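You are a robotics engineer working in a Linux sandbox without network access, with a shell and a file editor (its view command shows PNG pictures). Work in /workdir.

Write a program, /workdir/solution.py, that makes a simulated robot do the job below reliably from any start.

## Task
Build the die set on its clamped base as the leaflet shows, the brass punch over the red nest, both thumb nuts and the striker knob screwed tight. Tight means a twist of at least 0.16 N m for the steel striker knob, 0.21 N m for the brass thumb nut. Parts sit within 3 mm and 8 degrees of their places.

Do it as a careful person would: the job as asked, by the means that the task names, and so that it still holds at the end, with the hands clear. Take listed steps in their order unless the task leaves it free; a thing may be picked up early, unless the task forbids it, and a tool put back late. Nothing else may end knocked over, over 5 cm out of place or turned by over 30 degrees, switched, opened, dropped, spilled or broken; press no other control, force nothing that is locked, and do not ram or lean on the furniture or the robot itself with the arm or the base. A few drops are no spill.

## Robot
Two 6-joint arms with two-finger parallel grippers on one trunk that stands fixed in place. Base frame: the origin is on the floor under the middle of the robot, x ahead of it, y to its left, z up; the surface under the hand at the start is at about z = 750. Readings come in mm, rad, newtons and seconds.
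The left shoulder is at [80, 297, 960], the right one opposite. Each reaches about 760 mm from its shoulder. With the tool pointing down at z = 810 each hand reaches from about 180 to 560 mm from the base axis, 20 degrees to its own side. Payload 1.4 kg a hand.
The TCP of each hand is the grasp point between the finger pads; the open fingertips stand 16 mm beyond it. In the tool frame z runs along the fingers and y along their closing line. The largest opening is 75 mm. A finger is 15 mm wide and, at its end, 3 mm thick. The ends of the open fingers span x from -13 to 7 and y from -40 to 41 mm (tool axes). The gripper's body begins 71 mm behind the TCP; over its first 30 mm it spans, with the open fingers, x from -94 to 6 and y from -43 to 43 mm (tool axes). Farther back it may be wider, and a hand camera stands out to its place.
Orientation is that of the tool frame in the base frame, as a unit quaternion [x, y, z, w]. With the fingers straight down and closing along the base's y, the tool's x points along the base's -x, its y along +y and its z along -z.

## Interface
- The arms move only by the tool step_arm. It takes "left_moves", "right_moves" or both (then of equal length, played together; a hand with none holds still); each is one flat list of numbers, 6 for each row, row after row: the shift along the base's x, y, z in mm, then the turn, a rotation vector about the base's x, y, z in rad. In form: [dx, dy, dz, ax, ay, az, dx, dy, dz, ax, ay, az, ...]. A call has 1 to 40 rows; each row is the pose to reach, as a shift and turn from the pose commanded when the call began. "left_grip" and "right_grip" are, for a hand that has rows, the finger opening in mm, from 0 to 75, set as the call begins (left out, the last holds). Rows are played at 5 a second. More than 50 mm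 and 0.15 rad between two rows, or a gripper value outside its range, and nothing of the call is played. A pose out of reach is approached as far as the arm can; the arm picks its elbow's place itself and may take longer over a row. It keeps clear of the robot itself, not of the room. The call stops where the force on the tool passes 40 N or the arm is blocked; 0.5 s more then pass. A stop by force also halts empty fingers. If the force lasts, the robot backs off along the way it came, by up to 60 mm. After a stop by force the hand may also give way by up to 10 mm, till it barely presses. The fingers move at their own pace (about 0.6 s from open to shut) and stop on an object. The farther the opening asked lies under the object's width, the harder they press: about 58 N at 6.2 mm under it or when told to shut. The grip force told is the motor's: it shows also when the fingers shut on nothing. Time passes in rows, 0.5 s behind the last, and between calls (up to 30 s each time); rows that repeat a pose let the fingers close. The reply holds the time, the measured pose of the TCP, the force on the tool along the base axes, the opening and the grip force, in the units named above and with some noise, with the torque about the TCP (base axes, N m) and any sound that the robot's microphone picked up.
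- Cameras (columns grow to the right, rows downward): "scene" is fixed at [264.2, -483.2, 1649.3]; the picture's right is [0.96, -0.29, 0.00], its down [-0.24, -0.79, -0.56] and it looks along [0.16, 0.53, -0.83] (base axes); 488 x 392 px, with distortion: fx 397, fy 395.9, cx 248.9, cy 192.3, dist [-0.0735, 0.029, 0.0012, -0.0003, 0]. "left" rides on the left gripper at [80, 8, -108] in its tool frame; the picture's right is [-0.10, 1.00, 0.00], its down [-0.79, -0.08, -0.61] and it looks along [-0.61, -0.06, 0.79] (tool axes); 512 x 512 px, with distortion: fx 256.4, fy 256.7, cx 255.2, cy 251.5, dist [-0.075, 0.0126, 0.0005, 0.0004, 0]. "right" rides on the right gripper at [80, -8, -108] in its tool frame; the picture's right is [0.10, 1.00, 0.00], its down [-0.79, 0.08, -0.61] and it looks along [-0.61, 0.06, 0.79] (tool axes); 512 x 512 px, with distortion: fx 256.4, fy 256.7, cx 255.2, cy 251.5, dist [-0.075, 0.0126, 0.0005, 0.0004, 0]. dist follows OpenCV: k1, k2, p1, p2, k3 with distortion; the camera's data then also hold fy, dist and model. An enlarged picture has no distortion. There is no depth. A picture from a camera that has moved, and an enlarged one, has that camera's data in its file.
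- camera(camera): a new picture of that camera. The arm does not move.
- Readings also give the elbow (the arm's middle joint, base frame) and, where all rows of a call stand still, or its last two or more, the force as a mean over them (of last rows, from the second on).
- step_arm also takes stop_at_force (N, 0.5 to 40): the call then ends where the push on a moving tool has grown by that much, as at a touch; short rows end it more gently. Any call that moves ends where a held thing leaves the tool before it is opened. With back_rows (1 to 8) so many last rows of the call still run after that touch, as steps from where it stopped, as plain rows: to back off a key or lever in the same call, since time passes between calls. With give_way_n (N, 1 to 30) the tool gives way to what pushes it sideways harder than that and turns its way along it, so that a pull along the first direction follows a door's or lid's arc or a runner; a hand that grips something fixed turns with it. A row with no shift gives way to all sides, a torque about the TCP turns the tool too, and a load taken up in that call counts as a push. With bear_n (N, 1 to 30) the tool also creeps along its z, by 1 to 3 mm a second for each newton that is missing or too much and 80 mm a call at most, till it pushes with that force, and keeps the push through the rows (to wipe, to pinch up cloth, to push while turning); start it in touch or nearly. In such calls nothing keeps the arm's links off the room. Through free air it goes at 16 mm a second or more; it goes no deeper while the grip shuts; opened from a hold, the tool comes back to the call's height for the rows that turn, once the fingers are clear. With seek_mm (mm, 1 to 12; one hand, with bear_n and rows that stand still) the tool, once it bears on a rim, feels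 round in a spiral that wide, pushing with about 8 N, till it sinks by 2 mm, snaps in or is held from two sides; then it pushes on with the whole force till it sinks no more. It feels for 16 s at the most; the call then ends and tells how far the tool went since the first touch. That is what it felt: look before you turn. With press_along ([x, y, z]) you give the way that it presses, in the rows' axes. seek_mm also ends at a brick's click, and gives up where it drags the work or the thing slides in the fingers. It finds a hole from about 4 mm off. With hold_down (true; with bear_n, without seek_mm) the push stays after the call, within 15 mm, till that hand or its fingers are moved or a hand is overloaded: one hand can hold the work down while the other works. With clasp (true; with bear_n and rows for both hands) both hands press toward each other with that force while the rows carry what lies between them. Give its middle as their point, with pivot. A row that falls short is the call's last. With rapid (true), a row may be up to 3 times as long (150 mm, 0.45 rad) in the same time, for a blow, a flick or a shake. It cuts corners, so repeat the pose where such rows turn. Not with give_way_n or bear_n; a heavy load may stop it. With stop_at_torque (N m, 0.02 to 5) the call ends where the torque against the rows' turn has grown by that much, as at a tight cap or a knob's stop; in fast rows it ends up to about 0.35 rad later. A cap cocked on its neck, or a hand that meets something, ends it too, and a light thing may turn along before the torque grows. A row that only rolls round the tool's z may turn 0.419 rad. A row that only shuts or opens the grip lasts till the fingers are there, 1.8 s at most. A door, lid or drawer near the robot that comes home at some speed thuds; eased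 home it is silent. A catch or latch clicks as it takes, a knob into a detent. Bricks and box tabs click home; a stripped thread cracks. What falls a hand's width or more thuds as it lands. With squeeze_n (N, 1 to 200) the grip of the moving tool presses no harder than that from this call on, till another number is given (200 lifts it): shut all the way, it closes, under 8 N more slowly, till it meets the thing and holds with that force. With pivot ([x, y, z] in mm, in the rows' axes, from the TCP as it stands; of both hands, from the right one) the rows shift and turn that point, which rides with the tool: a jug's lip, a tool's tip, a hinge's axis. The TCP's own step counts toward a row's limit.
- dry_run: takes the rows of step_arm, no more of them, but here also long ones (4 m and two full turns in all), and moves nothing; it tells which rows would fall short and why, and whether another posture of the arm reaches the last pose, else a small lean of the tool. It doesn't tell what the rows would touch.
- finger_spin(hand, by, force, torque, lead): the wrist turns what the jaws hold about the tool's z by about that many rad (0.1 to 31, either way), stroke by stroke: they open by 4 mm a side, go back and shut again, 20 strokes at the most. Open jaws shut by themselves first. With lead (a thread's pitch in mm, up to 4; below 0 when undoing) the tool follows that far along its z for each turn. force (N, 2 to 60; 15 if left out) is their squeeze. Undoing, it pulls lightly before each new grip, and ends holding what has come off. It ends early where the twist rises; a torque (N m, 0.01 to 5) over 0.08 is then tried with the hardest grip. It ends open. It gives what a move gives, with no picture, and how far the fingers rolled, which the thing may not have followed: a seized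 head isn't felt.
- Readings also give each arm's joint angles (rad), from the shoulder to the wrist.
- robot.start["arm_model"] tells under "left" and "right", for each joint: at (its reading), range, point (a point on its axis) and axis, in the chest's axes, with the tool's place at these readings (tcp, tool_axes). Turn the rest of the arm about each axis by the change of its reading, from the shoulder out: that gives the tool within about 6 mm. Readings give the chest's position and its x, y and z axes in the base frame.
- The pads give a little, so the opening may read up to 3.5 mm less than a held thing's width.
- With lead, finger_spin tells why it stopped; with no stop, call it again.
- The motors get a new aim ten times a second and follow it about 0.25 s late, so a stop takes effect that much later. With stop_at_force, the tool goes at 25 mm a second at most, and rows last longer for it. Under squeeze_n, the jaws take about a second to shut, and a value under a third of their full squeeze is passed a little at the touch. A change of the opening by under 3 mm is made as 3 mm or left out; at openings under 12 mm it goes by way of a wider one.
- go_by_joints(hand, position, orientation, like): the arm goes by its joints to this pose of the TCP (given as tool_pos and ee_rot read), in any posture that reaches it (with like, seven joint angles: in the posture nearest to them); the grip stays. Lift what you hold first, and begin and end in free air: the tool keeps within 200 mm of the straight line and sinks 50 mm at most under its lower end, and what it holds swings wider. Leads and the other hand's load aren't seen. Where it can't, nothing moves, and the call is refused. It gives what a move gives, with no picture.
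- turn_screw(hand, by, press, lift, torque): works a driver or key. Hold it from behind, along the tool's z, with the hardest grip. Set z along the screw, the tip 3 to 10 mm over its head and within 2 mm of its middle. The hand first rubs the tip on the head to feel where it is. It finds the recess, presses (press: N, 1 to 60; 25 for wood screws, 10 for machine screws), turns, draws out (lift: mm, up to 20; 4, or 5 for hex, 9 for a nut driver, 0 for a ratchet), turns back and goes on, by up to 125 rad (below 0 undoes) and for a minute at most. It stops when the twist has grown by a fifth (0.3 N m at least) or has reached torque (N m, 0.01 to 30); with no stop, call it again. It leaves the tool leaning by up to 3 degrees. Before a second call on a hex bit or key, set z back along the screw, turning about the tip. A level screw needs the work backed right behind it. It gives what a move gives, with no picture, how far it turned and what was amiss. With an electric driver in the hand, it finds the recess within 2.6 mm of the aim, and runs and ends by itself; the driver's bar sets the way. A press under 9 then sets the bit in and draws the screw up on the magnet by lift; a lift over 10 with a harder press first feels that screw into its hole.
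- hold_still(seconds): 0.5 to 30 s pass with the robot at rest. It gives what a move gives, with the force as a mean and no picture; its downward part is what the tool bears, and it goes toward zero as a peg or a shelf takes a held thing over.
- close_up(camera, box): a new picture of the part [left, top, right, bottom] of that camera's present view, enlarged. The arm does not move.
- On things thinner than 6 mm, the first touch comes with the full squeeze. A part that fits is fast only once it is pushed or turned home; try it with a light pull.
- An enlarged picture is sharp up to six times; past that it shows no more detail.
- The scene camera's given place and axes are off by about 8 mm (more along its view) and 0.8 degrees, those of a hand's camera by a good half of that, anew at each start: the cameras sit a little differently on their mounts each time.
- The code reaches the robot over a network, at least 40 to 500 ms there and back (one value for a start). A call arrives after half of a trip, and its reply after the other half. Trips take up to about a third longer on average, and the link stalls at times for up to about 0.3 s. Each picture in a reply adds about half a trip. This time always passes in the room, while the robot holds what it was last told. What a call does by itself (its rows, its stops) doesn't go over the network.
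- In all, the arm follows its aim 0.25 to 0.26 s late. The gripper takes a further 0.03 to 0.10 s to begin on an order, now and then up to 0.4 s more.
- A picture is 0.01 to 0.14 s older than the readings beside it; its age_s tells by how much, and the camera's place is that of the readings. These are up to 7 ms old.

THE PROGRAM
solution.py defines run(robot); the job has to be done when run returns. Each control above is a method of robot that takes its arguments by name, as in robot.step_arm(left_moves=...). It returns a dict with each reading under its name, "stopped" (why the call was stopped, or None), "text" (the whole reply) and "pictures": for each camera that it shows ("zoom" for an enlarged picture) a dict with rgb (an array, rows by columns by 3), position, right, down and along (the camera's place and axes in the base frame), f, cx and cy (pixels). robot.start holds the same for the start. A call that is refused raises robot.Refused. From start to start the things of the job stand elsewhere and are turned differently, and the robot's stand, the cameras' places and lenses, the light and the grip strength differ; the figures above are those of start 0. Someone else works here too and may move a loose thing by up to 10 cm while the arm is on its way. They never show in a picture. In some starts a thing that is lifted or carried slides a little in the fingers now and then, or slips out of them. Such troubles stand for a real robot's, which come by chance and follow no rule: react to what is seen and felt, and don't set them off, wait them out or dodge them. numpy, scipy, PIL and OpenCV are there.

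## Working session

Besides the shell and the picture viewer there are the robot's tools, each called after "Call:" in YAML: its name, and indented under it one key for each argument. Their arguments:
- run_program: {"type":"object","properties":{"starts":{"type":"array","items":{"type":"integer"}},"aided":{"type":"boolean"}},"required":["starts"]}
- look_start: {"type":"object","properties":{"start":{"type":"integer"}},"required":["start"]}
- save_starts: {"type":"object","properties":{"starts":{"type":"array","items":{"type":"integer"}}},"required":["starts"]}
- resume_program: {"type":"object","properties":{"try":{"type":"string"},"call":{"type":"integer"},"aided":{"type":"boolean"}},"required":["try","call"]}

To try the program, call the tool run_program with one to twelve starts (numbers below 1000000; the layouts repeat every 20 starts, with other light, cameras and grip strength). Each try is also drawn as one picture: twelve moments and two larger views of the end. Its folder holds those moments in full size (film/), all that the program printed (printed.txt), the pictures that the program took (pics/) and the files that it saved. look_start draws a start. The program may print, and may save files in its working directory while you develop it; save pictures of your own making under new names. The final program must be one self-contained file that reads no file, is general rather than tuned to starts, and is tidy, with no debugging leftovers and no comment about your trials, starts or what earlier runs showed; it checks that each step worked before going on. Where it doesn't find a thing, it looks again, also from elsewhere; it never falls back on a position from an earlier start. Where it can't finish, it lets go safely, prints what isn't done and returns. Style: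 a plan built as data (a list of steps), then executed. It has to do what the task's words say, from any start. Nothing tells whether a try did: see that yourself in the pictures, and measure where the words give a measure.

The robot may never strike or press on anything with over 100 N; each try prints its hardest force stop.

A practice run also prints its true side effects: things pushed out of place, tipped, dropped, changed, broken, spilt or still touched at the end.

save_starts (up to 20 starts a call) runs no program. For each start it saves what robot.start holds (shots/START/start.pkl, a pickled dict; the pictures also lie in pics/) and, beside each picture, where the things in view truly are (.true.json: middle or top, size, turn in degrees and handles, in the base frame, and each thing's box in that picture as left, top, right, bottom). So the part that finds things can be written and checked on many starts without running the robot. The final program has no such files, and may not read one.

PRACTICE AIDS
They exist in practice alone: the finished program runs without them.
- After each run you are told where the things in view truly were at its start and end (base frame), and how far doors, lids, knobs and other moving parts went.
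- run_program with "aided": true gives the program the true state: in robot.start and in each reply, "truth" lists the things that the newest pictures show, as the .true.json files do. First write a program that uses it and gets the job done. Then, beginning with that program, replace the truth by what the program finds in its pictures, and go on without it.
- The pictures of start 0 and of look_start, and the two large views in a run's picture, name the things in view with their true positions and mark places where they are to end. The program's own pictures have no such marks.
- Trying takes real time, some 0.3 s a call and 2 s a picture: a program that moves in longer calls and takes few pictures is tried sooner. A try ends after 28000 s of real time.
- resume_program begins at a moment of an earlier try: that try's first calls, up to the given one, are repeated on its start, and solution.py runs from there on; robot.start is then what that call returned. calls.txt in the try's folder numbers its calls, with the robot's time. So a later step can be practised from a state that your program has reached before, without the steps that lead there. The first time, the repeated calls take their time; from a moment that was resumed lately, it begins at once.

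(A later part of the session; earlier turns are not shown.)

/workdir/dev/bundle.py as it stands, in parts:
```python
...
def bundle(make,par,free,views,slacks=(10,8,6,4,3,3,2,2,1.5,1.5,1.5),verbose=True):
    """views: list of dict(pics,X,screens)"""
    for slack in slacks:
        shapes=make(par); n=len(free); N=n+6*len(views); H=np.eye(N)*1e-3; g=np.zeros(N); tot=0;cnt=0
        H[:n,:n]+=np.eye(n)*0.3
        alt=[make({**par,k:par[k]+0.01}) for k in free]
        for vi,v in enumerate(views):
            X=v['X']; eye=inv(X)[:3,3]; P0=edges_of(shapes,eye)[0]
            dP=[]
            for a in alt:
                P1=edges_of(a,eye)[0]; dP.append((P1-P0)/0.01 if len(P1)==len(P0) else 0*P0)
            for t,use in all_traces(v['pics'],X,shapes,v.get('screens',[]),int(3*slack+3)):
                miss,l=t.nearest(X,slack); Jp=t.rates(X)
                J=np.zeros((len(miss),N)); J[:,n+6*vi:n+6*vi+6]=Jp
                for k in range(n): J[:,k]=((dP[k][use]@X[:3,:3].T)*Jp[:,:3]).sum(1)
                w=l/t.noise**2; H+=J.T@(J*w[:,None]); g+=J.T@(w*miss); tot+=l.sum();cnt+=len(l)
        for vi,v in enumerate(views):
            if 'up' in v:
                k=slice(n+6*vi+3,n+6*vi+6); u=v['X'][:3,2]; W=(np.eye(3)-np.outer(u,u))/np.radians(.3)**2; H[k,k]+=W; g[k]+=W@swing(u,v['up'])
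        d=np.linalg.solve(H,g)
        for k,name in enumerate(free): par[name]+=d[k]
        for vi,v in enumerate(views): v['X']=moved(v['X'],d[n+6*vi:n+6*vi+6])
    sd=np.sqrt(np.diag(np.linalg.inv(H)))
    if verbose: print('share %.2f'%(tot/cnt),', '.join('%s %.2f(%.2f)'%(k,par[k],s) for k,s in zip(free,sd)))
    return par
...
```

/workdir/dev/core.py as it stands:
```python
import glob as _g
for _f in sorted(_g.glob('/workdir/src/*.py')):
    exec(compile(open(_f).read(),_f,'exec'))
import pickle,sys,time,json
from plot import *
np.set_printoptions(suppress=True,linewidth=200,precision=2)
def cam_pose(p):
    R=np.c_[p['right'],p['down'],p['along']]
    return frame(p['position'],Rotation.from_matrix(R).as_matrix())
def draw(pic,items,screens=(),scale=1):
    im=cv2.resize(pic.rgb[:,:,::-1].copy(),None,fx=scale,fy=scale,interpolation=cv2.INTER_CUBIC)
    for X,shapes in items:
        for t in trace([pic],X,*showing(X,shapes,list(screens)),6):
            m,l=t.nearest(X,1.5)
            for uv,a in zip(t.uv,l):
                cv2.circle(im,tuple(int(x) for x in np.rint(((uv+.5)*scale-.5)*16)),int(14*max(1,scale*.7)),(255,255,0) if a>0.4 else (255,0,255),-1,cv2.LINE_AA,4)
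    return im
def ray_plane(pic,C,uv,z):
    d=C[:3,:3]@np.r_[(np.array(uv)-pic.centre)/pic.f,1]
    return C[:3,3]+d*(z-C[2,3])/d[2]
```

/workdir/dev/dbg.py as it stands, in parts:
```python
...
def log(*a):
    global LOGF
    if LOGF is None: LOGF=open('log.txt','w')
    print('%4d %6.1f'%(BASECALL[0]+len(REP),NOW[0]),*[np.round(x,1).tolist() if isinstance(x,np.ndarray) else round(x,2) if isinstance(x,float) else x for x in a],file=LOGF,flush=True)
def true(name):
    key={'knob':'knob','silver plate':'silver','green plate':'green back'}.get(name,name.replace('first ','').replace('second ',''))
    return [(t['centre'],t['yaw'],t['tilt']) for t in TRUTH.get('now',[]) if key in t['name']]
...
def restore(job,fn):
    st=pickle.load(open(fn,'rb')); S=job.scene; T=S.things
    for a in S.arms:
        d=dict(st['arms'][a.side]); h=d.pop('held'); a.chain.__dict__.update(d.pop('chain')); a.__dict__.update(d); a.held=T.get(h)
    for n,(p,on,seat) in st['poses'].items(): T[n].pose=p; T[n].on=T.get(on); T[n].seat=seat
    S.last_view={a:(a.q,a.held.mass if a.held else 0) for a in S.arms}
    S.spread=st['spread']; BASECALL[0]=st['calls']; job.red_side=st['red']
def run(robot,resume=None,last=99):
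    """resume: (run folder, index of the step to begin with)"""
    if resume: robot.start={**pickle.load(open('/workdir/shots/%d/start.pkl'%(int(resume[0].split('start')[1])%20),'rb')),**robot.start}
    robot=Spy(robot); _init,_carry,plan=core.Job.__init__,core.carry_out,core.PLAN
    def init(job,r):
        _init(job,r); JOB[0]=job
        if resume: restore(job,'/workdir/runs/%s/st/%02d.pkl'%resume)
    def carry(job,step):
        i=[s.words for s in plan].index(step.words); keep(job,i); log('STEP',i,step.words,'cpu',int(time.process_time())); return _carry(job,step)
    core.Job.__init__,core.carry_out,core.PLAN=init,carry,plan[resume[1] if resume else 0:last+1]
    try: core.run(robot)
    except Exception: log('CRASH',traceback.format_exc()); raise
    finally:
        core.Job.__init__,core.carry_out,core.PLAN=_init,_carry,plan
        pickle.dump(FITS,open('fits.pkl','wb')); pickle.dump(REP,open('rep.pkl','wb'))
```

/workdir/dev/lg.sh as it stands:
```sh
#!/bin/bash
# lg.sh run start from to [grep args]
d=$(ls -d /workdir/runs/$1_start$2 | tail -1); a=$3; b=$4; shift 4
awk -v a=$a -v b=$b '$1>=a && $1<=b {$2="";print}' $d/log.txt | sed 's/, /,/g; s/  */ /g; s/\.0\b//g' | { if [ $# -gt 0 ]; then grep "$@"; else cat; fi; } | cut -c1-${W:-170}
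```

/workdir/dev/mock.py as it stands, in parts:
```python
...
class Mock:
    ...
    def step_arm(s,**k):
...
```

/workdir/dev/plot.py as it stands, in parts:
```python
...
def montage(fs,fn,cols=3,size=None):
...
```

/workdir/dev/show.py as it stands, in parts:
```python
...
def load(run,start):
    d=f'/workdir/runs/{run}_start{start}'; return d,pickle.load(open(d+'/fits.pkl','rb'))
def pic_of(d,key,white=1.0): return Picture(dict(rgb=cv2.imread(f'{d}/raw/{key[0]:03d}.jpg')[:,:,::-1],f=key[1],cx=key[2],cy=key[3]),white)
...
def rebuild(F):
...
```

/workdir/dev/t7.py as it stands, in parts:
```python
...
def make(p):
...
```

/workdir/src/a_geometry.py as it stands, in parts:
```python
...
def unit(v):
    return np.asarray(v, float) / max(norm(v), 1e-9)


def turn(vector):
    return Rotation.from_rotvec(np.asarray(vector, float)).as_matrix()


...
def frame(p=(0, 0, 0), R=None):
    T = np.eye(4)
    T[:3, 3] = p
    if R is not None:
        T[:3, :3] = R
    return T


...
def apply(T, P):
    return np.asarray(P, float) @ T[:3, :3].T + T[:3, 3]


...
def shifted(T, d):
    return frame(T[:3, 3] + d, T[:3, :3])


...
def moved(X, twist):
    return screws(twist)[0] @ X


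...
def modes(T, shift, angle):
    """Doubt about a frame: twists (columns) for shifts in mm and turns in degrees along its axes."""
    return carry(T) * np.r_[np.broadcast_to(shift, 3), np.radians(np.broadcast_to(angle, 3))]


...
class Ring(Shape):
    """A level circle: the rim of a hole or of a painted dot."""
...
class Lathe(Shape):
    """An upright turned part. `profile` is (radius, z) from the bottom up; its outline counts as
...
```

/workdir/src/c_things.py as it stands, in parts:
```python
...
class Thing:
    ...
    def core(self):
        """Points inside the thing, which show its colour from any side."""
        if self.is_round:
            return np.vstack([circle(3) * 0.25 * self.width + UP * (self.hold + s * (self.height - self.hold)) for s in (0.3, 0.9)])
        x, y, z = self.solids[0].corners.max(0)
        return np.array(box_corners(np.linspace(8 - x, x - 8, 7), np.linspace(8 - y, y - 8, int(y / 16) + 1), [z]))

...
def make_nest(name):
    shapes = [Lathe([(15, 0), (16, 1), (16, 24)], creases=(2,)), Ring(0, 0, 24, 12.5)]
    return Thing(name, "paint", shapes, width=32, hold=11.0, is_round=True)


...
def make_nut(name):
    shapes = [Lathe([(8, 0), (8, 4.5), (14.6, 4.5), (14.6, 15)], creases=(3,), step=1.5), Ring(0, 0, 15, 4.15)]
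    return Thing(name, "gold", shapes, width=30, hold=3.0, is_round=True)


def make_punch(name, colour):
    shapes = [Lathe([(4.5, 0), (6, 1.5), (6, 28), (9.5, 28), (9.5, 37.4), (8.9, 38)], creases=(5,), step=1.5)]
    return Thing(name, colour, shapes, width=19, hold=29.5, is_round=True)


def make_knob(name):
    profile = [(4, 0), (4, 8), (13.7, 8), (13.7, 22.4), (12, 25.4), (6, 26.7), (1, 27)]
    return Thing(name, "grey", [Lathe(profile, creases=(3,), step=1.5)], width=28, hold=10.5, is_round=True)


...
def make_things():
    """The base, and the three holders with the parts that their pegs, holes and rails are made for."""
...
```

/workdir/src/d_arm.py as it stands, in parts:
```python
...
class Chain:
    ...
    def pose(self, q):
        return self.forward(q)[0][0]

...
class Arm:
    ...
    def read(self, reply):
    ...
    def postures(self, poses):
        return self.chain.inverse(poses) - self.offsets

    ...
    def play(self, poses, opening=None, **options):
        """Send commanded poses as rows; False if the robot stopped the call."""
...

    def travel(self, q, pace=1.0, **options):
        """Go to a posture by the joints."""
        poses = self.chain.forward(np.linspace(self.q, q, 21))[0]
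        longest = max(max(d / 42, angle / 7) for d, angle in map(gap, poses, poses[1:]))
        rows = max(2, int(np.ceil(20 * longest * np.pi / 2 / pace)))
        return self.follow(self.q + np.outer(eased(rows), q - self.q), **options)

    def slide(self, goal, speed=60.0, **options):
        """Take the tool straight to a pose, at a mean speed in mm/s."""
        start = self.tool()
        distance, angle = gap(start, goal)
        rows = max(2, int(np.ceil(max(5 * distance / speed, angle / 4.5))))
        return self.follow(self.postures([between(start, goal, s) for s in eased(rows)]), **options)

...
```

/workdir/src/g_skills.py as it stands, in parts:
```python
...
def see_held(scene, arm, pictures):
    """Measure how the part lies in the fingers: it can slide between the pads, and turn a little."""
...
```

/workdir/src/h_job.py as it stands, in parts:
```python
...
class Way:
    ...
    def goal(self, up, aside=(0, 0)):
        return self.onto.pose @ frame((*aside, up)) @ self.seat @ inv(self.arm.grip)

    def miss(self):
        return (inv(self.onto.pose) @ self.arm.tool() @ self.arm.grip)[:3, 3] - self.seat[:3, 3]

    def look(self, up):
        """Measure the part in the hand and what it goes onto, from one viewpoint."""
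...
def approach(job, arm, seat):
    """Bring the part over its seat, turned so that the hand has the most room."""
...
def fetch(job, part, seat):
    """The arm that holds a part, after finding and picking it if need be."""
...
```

```bash
cd /workdir/dev; python3 - <<'E'
s=open('bundle.py').read()
s=s.replace("        d=np.linalg.solve(H,g)\n","""            if 'anchor' in v:
                k=slice(n+6*vi,n+6*vi+6); c=apply(v['X'],v['c']); a=apply(v['anchor'],v['c']); r=unit(a); j=np.r_[r,np.cross(c,r)]; H[k,k]+=np.outer(j,j)/.15**2; g[k]+=j*((a-c)@r)/.15**2
        d=np.linalg.solve(H,g)\n""")
open('bundle.py','w').write(s)
E
cat > t30.py <<'E'
from show import *
from bundle import bundle
def views(word,every=2):
    V=[]
    for s in (40,43,52,55):
        d,FS=load('018',s); prev=None; n=0
        for F in FS:
            if F['by']!='see_held': continue
            if F['name']!=prev: first=F['X0']; n=0
            prev=F['name']; n+=1
            if word in F['name'] and n<=3:
                shapes,screens=rebuild(F)
                V.append(dict(pics=[pic_of(d,F['pics'][-1])],X=F['X'],screens=screens,up=F['X'][:3,2],anchor=first,c=UP*{t.name:t.height for t in make_things()}[F['name']]*.7))
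    return V
M={'nut':(lambda p:[Lathe([(p['r0'],0),(p['r0'],p['z1']),(p['r'],p['z1']),(p['r'],p['h'])],creases=(3,),step=1.5),Ring(0,0,p['h'],p['ri'])],dict(r0=8,z1=5.5,r=14.6,h=15,ri=4.15)),
 'knob':(lambda p:[Lathe([(p['r0'],0),(p['r0'],p['z1']),(p['r'],p['z1']),(p['r'],p['z2']),(p['r3'],p['z3']),(6,p['z4']),(1,p['h'])],creases=(3,),step=1.5)],dict(r0=4,z1=8,r=13.7,z2=22.4,r3=12,z3=25.4,z4=26.7,h=27)),
 'punch':(lambda p:[Lathe([(p['rt'],0),(p['r0'],1.5),(p['r0'],p['z1']),(p['r'],p['z1']),(p['r'],p['h']-.6),(p['r']-.6,p['h'])],creases=(5,),step=1.5)],dict(rt=4.5,r0=6,z1=28,r=9.5,h=38)),
 'nest':(lambda p:[Lathe([(p['r']-1,0),(p['r'],1),(p['r'],p['h'])],creases=(2,)),Ring(0,0,p['h'],p['ri'])],dict(r=16,h=24,ri=12.5)),
 'spring':(lambda p:[Lathe([(p['r'],0),(p['r'],p['h'])],creases=(1,)),Ring(0,0,p['h'],p['ri'])],dict(r=10.7,h=60,ri=5.5)),
 'bush':(lambda p:[Lathe([(p['r0'],0),(p['r0'],p['z1']),(p['r'],p['z1']),(p['r'],p['h']-1.5),(p['rt'],p['h'])],creases=(1,3,4),step=1.5),Ring(0,0,p['h'],p['ri'])],dict(r0=12,z1=8,r=9,h=30.1,rt=7.8,ri=5.15))}
if __name__=='__main__':
  for w in sys.argv[1:]:
    V=views(w); make,par=M[w]; print(w,len(V),end=' '); par=bundle(make,dict(par),list(par),V,slacks=(3,3,2,2,1.5,1.5,1.5))
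    if w in('nut','knob'):
        montage([draw(v['pics'][0],[(v['X'],make(par))],v['screens'])[::-1,::-1].copy() for v in V[::max(1,len(V)//6)][:6]],f'/workdir/tmp/{w}.png',3,500)
E
python3 t30.py nut knob punch nest spring bush
```

```text
nut 21 share 0.90 r0 9.50(0.07), z1 4.56(0.06), r 14.71(0.01), h 14.62(0.06), ri 4.25(0.01)
knob 9 share 0.83 r0 3.10(0.03), z1 8.20(0.04), r 13.98(0.02), z2 22.34(0.05), r3 12.01(0.08), z3 24.99(0.05), z4 27.05(0.03), h 27.00(1.82)
punch 24 share 0.88 rt 4.53(1.82), r0 5.98(0.01), z1 28.40(0.02), r 9.55(0.01), h 38.08(0.02)
nest 24 share 0.88 r 15.94(0.01), h 23.99(0.01), ri 12.42(0.02)
spring 24 share 0.78 r 10.74(0.01), h 60.00(0.03), ri 5.48(0.01)
bush 24 share 0.90 r0 11.94(0.01), z1 7.98(0.01), r 8.97(0.01), h 30.09(0.02), rt 7.79(0.01), ri 5.13(0.01)
```

```bash
cd /workdir/tmp; python3 -c "
import cv2,numpy as np
a,b=cv2.imread('nut.png'),cv2.imread('knob.png'); cv2.imwrite('m.png',np.vstack([a[:500],b]))"
```

```text
(no output)
```

View /workdir/tmp/m.png

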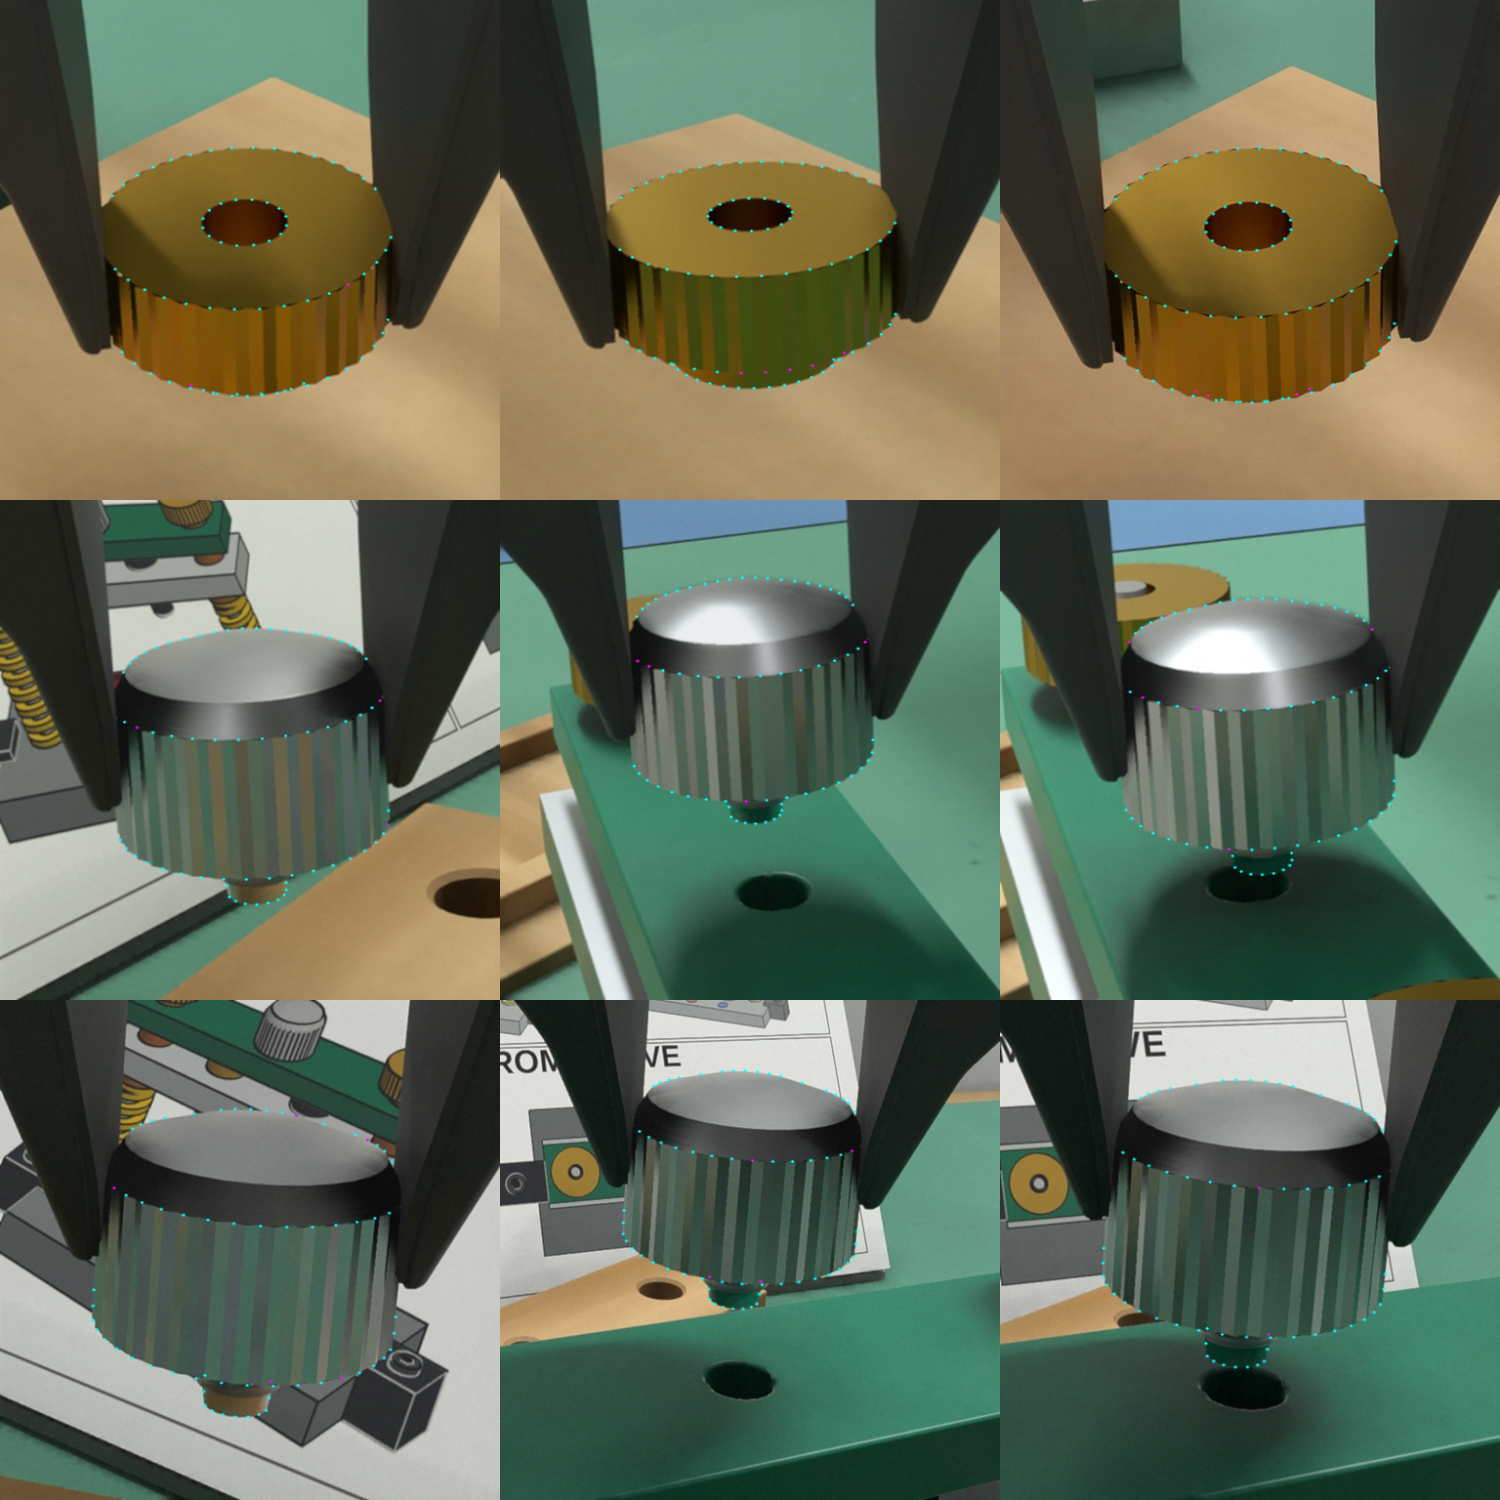

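```bash
cd /workdir; python3 - <<'E'
import re
def sub(fn,a,b):
    s=open(fn).read(); assert s.count(a)==1,(fn,a,s.count(a)); open(fn,'w').write(s.replace(a,b))
c='src/c_things.py'
sub(c,"[Lathe([(8, 0), (8, 4.5), (14.6, 4.5), (14.6, 15)], creases=(3,), step=1.5), Ring(0, 0, 15, 4.15)]","[Lathe([(9, 0), (9, 5), (14.7, 5), (14.7, 15)], creases=(3,), step=1.5), Ring(0, 0, 15, 4.25)]")
sub(c,"[(4, 0), (4, 8), (13.7, 8), (13.7, 22.4), (12, 25.4), (6, 26.7), (1, 27)]","[(3.1, 0), (3.1, 2), (4, 2), (4, 8.2), (14, 8.2), (14, 22.3), (12, 25), (6, 26.7), (1, 27)]")
sub(c,"Lathe(profile, creases=(3,), step=1.5)], width=28","Lathe(profile, creases=(5, 6), step=1.5)], width=28")
sub(c,"(6, 28), (9.5, 28), (9.5, 37.4), (8.9, 38)]","(6, 28.3), (9.55, 28.3), (9.55, 37.4), (8.95, 38)]")
sub(c,"Lathe([(15, 0), (16, 1), (16, 24)], creases=(2,)), Ring(0, 0, 24, 12.5)","Lathe([(15, 0), (15.95, 1), (15.95, 24)], creases=(2,)), Ring(0, 0, 24, 12.45)")
d='src/d_arm.py'
sub(d,'''        rows = max(2, int(np.ceil(20 * longest * np.pi / 2 / pace)))
        return''','''        rows = max(self.calm_rows(q), int(np.ceil(20 * longest * np.pi / 2 / pace)))
        return''')
sub(d,'''        rows = max(2, int(np.ceil(max(5 * distance / speed, angle / 4.5))))
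''','''        rows = max(self.calm_rows(self.postures(goal)[0]), int(np.ceil(max(5 * distance / speed, angle / 4.5))))
''')
sub(d,'''    def travel(self''','''    def calm_rows(self, q):
        """In how many rows the arm gets to a posture without being left swinging."""
        return 2 + int(18 * np.sqrt(np.nan_to_num(np.abs(q - self.q)[:3]).max()))

    def travel(self''')
E
sed -i 's/def run(robot,resume=None,last=99):/def run(robot,resume=None,last=99,call=None,plan=None):/; s/_init,_carry,plan=core.Job.__init__,core.carry_out,core.PLAN/_init,_carry,_plan=core.Job.__init__,core.carry_out,core.PLAN; plan=plan or _plan/; s/core.Job.__init__,core.carry_out,core.PLAN=_init,_carry,plan/core.Job.__init__,core.carry_out,core.PLAN=_init,_carry,_plan/' dev/dbg.py
python3 - <<'E'
s=open('/workdir/dev/dbg.py').read()
s=s.replace("""        if resume: restore(job,'/workdir/runs/%s/st/%02d.pkl'%resume)
""","""        if resume: restore(job,'/workdir/runs/%s/st/%02d.pkl'%resume)
        if call:
            R=pickle.load(open('/workdir/runs/%s/rep.pkl'%resume[0],'rb')); first=int(open('/workdir/runs/%s/log.txt'%resume[0]).readline().split()[0])
            for n,k,rep in R[BASECALL[0]-first:call-first]:
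                for a in job.arms:
                    if a.side+'_moves' in k:
                        row=np.array(k[a.side+'_moves'][-6:]); a.command=frame(a.command[:3,3]+row[:3],turn(row[3:])@a.command[:3,:3]); a.read(rep)
            BASECALL[0]=call
""")
open('/workdir/dev/dbg.py','w').write(s)
E
W=120 dev/lg.sh 018 55 315 330; python3 -c "
import pickle
R=pickle.load(open('runs/018_start55/rep.pkl','rb'))
for i in range(316,325): print(i+1,R[i][0],list(R[i][1]))"
```

```text
315 down -3 [0,0] True miss [-0.9,1.1,-1.3] F [-1,-0.5,5.5]
317 fit#124 r held brass punch share 0.88 n 39 moved [-0.1,-1.1,0.3] [-0.6,-0,0] r [125,126]
317 fit#125 r silver plate share 0.76 n 165 moved [-0.6,0.3,-0.7] [-0.2,-0,0.1] r [125,126]
317 look miss [-0.7,0,-0.5] lean 0.33 w 17.6
318 TRUTH brass punch [484,-67,839] -89 0
320 fit#126 r silver plate share 0.79 n 239 moved [1.5,1.1,1.3] [0.2,-0.1,-0.2] r [127]
321 fit#127 r brass punch share 0.79 n 67 moved [0.3,0.5,-0] [-0.5,0.3,-0] r [128]
321 measured brass punch [0.1,0.2,-0] [([484,-67,839],-89,0)]
321 STEP 10 black punch over the blue nest cpu 30
321 grip black punch right head 53 tilt 39 bank 0
325 fit#128 r punch block share 0.25 n 62 moved [-7.5,13.5,3.2] [0.7,-0.1,-0.1] r [129]
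325 PRINT black punch over the blue nest: the punch block isn't where it was
317 close_up ['camera', 'box']
318 step_arm ['right_moves', 'right_grip']
319 step_arm ['right_moves']
320 close_up ['camera', 'box']
321 close_up ['camera', 'box']
322 step_arm ['right_moves']
323 step_arm ['right_moves', 'right_grip']
324 step_arm ['right_moves']
325 close_up ['camera', 'box']
```

```bash
cd /workdir; cat > dev/ed.py <<'E'
def sub(fn,a,b):
    fn='/workdir/'+fn; s=open(fn).read(); assert s.count(a)==1,(fn,a,s.count(a)); open(fn,'w').write(s.replace(a,b))
def block(fn,start,end,new):
    """replace from the line that begins with start up to the one that begins with end"""
    fn='/workdir/'+fn; s=open(fn).read(); i=s.index(start); j=s.index(end,i+1) if end else len(s); open(fn,'w').write(s[:i]+new+s[j:])
E
cd dev; python3 - <<'E'
from ed import *
block('src/g_skills.py','def see_held',None,'''def see_held(scene, arm, pictures):
    """Measure how the part lies in the fingers: it can slide between the pads, and turn a little.
    Its distance from the camera shows poorly, so that is kept unless the part has clearly moved."""
    part, tool = arm.held, inv(arm.mount)
    for shift, angle in ((2.0, 1.0), (6.0, 8.0)):
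        doubt = modes(tool @ frame(PAD), (shift, 0.3, shift), (0.3, angle, 0.3))
        found = fit(pictures, tool @ arm.grip, part.shapes, doubt, scene.screens(arm, part))
        if found.share > GOOD_SHARE:
            before, now = (apply(X, UP * 0.7 * part.height) for X in (tool @ arm.grip, found.pose))
            kept = part.is_round and norm(np.cross(unit(now), before)) < 1.5
            arm.grip = arm.mount @ shifted(found.pose, kept * unit(now) * (norm(before) - norm(now)))
            return True
    return False
''')
E
cat > e9.py <<'E'
import dbg,core
from core import *
from dbg import log
def seek_test(name,seat,offsets,force=10,after=None):
    def skill(job):
        part=job.scene[name]; arm=core.fetch(job,part,seat); way=core.approach(job,arm,seat); gate=seat.gates[0]; rb=arm.robot
        for off in offsets:
            arm.slide(way.goal(gate+6),30); way.look(gate); arm.slide(way.goal(gate+2,off),20)
            m0=way.miss(); t0=dbg.NOW[0]
            r=rb.step_arm(**{arm.side+'_moves':[0]*12},bear_n=force,seek_mm=4,press_along=[0,0,-1]); arm.read(r)
            log('SEEK',off,'from',m0,'to',way.miss(),'F',arm.force,'dt',r['t']-t0,dbg.true(name))
            m1=way.miss(); arm.command=arm.chain.pose(arm.q); arm.way=np.zeros(6); arm.unsure=.8
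            way.look(gate)
            arm.play([shifted(arm.command,UP*(gate+6-m1[2]))]*2); log('  raw up',way.miss()-np.r_[m1[:2],gate+6])
        if after: after(job)
    return Step('seek '+name,skill,())
def run(robot):
    P=core.PLAN; again=lambda i: (lambda job: P[i].skill(job,*P[i].arguments))
    offs=[(0,0),(2.5,0),(0,2.5),(-2.5,0),(0,-2.5)]
    plan=P[:10]+[seek_test(*P[10].arguments,offs,after=again(10)),P[11],seek_test(*P[12].arguments,offs,after=again(12)),seek_test(*P[16].arguments,offs)]
    dbg.run(robot,resume=('018_start55',10),call=323,plan=plan)
E
cat > ../solution.py <<'E'
import os, sys
os.environ['OMP_NUM_THREADS']=os.environ['OPENBLAS_NUM_THREADS']='1'
sys.path.insert(0,'/workdir/dev')
import e9
def run(robot): e9.run(robot)
E
python3 mock.py 0
```

```text
0 sim s 880 calls 356 pics 200 cpu 22 ['The die set is built.\n']
```

Call:
resume_program:
  try: "018_start55"
  call: 323
  aided: true

```text
start 55: the program ran to its end; ended at 905 s after 192 calls; force stops 0; side effects: tool punch is still touched; picture: runs/021_start55/film.png
truly, at the start (base frame, mm): silver punch plate middle [433.0, -302.0, 772.0], turned -105.0 degrees; green backing plate middle [515.0, -325.0, 771.0], turned -105.0 degrees; red nest middle [406.0, 114.0, 771.0], turned -89.0 degrees; yellow die spring middle [529.0, 229.0, 789.0], turned -89.0 degrees; bronze bush middle [529.0, 113.0, 774.0], turned -89.0 degrees; brass punch middle [651.0, -199.0, 775.0], turned -77.0 degrees; blue nest middle [405.0, 226.0, 771.0], turned -89.0 degrees; yellow die spring middle [530.0, 171.0, 789.0], turned -89.0 degrees; bronze bush middle [469.0, 112.0, 774.0], turned -89.0 degrees; black punch middle [626.0, -92.0, 775.0], turned -77.0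 degrees; steel striker knob middle [638.0, -145.0, 789.0], turned -77.0 degrees; brass thumb nut middle [467.0, 228.0, 766.0], turned -89.0 degrees; brass thumb nut middle [468.0, 170.0, 766.0], turned -89.0 degrees; wooden peg board middle [466.0, 170.0, 763.0], turned -89.0 degrees; steel weight middle [460.0, 334.0, 759.0], turned -90.0 degrees; plate rest middle [477.0, -314.0, 758.0], turned -105.0 degrees
truly, at the end (base frame, mm): silver punch plate middle [487.0, -89.0, 854.0], turned -88.0 degrees; green backing plate middle [515.0, -325.0, 771.0], turned -105.0 degrees; red nest middle [484.0, -67.0, 772.0], turned 10.0 degrees; yellow die spring middle [485.0, -26.0, 798.0], turned -40.0 degrees; bronze bush middle [484.0, -154.0, 843.0], turned -46.0 degrees; brass punch middle [486.0, -67.0, 847.0], turned -75.0 degrees; blue nest middle [484.0, -114.0, 772.0], turned -70.0 degrees; yellow die spring middle [484.0, -155.0, 798.0], turned -70.0 degrees; bronze bush middle [484.0, -26.0, 843.0], turned -43.0 degrees; black punch middle [290.0, -355.0, 1008.0], turned -64.0 degrees; steel striker knob middle [638.0, -145.0, 789.0], turned -77.0 degrees; brass thumb nut middle [467.0, 228.0, 766.0], turned -89.0 degrees; brass thumb nut middle [468.0, 170.0, 766.0], turned -89.0 degrees; steel weight middle [460.0, 334.0, 759.0], turned -90.0 degrees; steel weight middle [460.0, 390.0, 759.0], turned -90.0 degrees; steel weight middle [460.0, 446.0, 759.0], turned -90.0 degrees
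```

```bash
cd /workdir; W=260 dev/lg.sh 021 55 0 9999 -v "fit#" | head -70
```

```text
323 STEP 10 seek black punch cpu 0
323 grip black punch right head 53 tilt 39 bank 0
333 picked 17.2 off [-0.9,0.2,-0.4] [-0.2,-0.1,0.2]
338 look miss [-3.3,-0.8,43] lean 0.76 w 17.6
338 approach head -38 tilt 39 bank 0
341 look miss [-1.6,-1.1,34.1] lean 0.43 w 17.6
343 !! step_arm ['the right tool went since the first touch: [0.4,0.4,-0.5]']
343 SEEK (0,0) from [-0,0.3,30.1] to [1.8,2.9,-1.9] F [-6,-3.8,6.9] dt 19.1 [([485,-114,839],-173,0)]
345 look miss [1.5,2.2,-1.2] lean 2.29 w 17.2
346 raw up [-3,-2.6,-11.2]
349 look miss [-0.5,-0.5,23.9] lean 3.26 w 17.2
351 !! step_arm stopped in row 2 (right hand): it sank and bears again,or is held fro ['the right tool went since the first touch: [6.2,-4,-7.4]']
351 SEEK (2.5,0) from [-1.7,-1.6,28.4] to [5.1,7,20.6] F [-5.3,-5.6,-1.1] dt 13.8 [([480,-109,865],-170,40)]
353 look miss [0,1.1,26.2] lean 10.1 w 17.2
354 raw up [-4.9,-6.8,0.9]
357 look miss [-1.6,-2.9,31.8] lean 0.91 w 17.2
359 !! step_arm stopped in row 2 (right hand): it sank and bears again,or is held fro ['the right tool went since the first touch: [6.5,-5.7,-15]']
359 SEEK (0,2.5) from [-0.7,1.7,29.8] to [5.4,10,7.1] F [-2.9,-2.3,0.8] dt 4.4 [([488,-114,856],-138,83)]
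361 look miss [6.2,10,7.1] lean 2.9 w 17.2
362 raw up [0.5,-1.5,-4.6]
365 look miss [0.5,-1.5,31.2] lean 0.56 w 17.2
367 !! step_arm ['the right tool went since the first touch: [-1,0.3,-0.7]']
367 SEEK (-2.5,0) from [-3.5,-0.2,30.1] to [-0.6,1.4,3.6] F [-0.5,3.5,13] dt 18.8 [([480,-105,856],-135,85)]
369 look miss [-1.8,1.1,5.4] lean 3.9 w 17.2
370 raw up [-11.2,-1.4,-11.5]
373 look miss [-11,-4.2,21.7] lean 3.81 w 17.2
375 !! step_arm ['the right tool went since the first touch: [-1.2,0.2,-0.6]']
375 SEEK (0,-2.5) from [-3.7,-2,27.6] to [-0.4,-1.2,3.1] F [-2.4,0.2,11.6] dt 18.9 [([478,-107,856],-135,85)]
377 look miss [-0.7,-0,5.6] lean 4.49 w 17.2
378 raw up [-6.1,-8.2,-10.3]
383 look miss [-1.6,-1.6,40.3] lean 1.11 w 17.2
383 approach head 0 tilt 35 bank 0
386 look miss [-0.4,-1.1,28.2] lean 0.52 w 17.2
387 down 27 [0,0] True miss [-1.4,-1,27.7] F [1,-0.5,-0.1]
388 down 24 [0,0] True miss [0.5,0.2,23.7] F [-0.7,-0.3,1.7]
389 down 20 [0,0] True miss [0.5,-0.5,18.6] F [1.2,0.3,2.2]
390 down 2.5 [0,0] True miss [-1.6,2.7,5.6] F [-0.7,0.2,6.4]
391 down -1 [0,0] False miss [-1.8,6.2,4.8] F [-1.9,0.6,9.7]
393 look miss [-1.9,6.8,5.9] lean 1.53 w 17.2
393 PRINT seek black punch: the black punch sticks above its place
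399 look miss [0.8,-1,40.3] lean 0.56 w 17.2
399 approach head 0 tilt 36 bank 0
402 look miss [-0.7,-0.2,32.6] lean 0.32 w 17.2
404 !! step_arm ['the right tool went since the first touch: [0.2,0.5,-0.6]']
404 SEEK (0,0) from [-0.4,-0.8,29.4] to [-1.5,6.7,4.3] F [2.8,2,9.1] dt 19.1 [([484,-111,856],-94,86)]
406 look miss [-1.8,7.3,14.8] lean 6.94 w 17.2
407 raw up [8.9,-18.1,-5.4]
410 look miss [10.5,-21.8,17] lean 6.15 w 17.2
412 !! step_arm ['the right tool went since the first touch: [-0.3,0.5,-2]']
412 SEEK (2.5,0) from [4.3,-4.3,27.3] to [0,1.1,9.6] F [-5.7,-4.8,13.1] dt 18.5 [([473,-112,855],-100,83)]
414 look miss [1.6,1.3,13.8] lean 7.47 w 17.2
415 raw up [-0.1,-17.1,-17]
418 look miss [-2.3,-13.5,15.3] lean 4.21 w 17.2
420 !! step_arm ['the right tool went since the first touch: [-0.5,1.3,-1.4]']
420 SEEK (0,2.5) from [-0.9,-10.8,19.2] to [-5.1,-2.9,13.5] F [4.7,3.4,6] dt 17.8 [([469,-106,857],-92,88)]
422 look miss [-6.4,-2.8,14.1] lean 5.62 w 17.2
423 raw up [4.9,-16.7,-17.4]
426 look miss [1.6,-19.7,15.5] lean 5.38 w 17.2
428 !! step_arm ['the right tool went since the first touch: [0.4,0.1,-1.2]']
428 SEEK (-2.5,0) from [3.8,-10.2,22.3] to [-1.1,-1.3,13.2] F [-5.5,-3.5,11.4] dt 18.3 [([471,-114,857],-96,88)]
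430 look miss [1.7,-1.1,14] lean 4.67 w 17.2
431 raw up [2.6,-15.6,-16.8]
434 look miss [1.5,-7.7,10.5] lean 4.93 w 17.2
436 !! step_arm ['the right tool went since the first touch: [0.1,-0.2,-1]']
436 SEEK (0,-2.5) from [-1.3,-12.6,22.4] to [-2.6,-2.8,10.3] F [-4.1,-1.2,8.5] dt 18.4 [([459,-109,857],-94,88)]
438 look miss [-2.1,-3.3,19] lean 6.16 w 17.2
439 raw up [-0,-21,-13.7]
444 look miss [-2.2,-3.2,39.4] lean 0.96 w 17.2
444 approach head 1 tilt 48 bank 0
447 look miss [-1.4,-2,30.1] lean 0.51 w 17.2
```

```bash
cd /workdir/dev; cat > t31.py <<'E'
from core import *
for s in (40,43,52,55):
    R=pickle.load(open(f'/workdir/runs/018_start{s}/rep.pkl','rb')); last={}
    L={}
    for i,(n,k,r) in enumerate(R):
        for t in r.get('truth') or []:
            if ('nut' in t['name'] or 'knob' in t['name']) and t['centre'][2]>870 and abs(t['centre'][0]-484)<5:
                key=(t['name'][-4:],round(t['centre'][1]/40))
                if 'stop_at_torque' in k or ('left_grip' in k or 'right_grip' in k) and k.get('left_grip',k.get('right_grip'))==0: L.setdefault(key,[]).append((i,'stop_at_torque' in k,t['centre'][2],t['yaw']))
    for key,l in L.items():
        tot=0; out=[]
        for a,b in zip(l,l[1:]):
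            d=(a[3]-b[3]+20)%360-20
            tot+=d
            if b[1] and abs(d)>3: out.append('%d:%g'%(tot,b[2]))
        print(s,key,l[0][2],' '.join(out[:3]),'...',' '.join(out[-4:]))
E
python3 t31.py; python3 -c "
import pickle
R=pickle.load(open('/workdir/runs/018_start43/rep.pkl','rb'))
for i in range(755,762): print(i+1,R[i][0],[(t['centre'],t['yaw']) for t in R[i][2].get('truth',[]) if 'knob' in t['name']],R[i][2].get('left_tool_pos'))"
```

```text
40 (' nut', 2) 883.0 159:883 320:882 477:881 ... 1914:876 2071:876 2182:876 2187:876
40 (' nut', -1) 883.0 170:886 341:883 510:882 ... 2038:877 2208:876 2347:876 2356:876
40 ('knob', 0) 881.0 149:881 299:880 447:880 ... 2084:874 2139:874 2147:874 2159:874
43 (' nut', 2) 883.0 168:883 338:882 506:881 ... 1865:877 2031:876 2177:876 2187:876
43 (' nut', -1) 883.0 171:883 341:882 507:881 ... 1864:877 2034:876 2177:876 2185:876
43 ('knob', 0) 883.0 150:885 296:881 444:880 ... 2063:875 2212:874 2299:874 2312:874
52 (' nut', 2) 883.0 167:883 341:882 511:881 ... 2034:876 2178:876 2182:876 2187:876
52 (' nut', -1) 883.0 158:883 320:882 477:881 ... 1907:876 2066:876 2179:876 2185:876
52 ('knob', 0) 881.0 131:881 259:880 389:880 ... 1944:874 2075:874 2148:874 2160:874
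55 (' nut', -1) 884.0 130:883 258:882 387:882 ... 1935:876 2063:876 2190:876 2196:876
756 close_up [([484.0, 9.0, 881.0], -130.0)] None
757 close_up [([484.0, 9.0, 881.0], -130.0)] None
758 step_arm [([484.0, 9.0, 881.0], -130.0)] [481.0, 4.8, 895.3]
759 step_arm [([485.0, 9.0, 883.0], -130.0)] [481.4, 4.4, 894.8]
760 step_arm [([486.0, 9.0, 885.0], 80.0)] [486.2, 17.7, 896.9]
761 step_arm [([484.0, 9.0, 881.0], 80.0)] [486.4, 17.2, 896.9]
762 step_arm [([484.0, 9.0, 881.0], 81.0)] [483.4, 5.7, 897.1]
```

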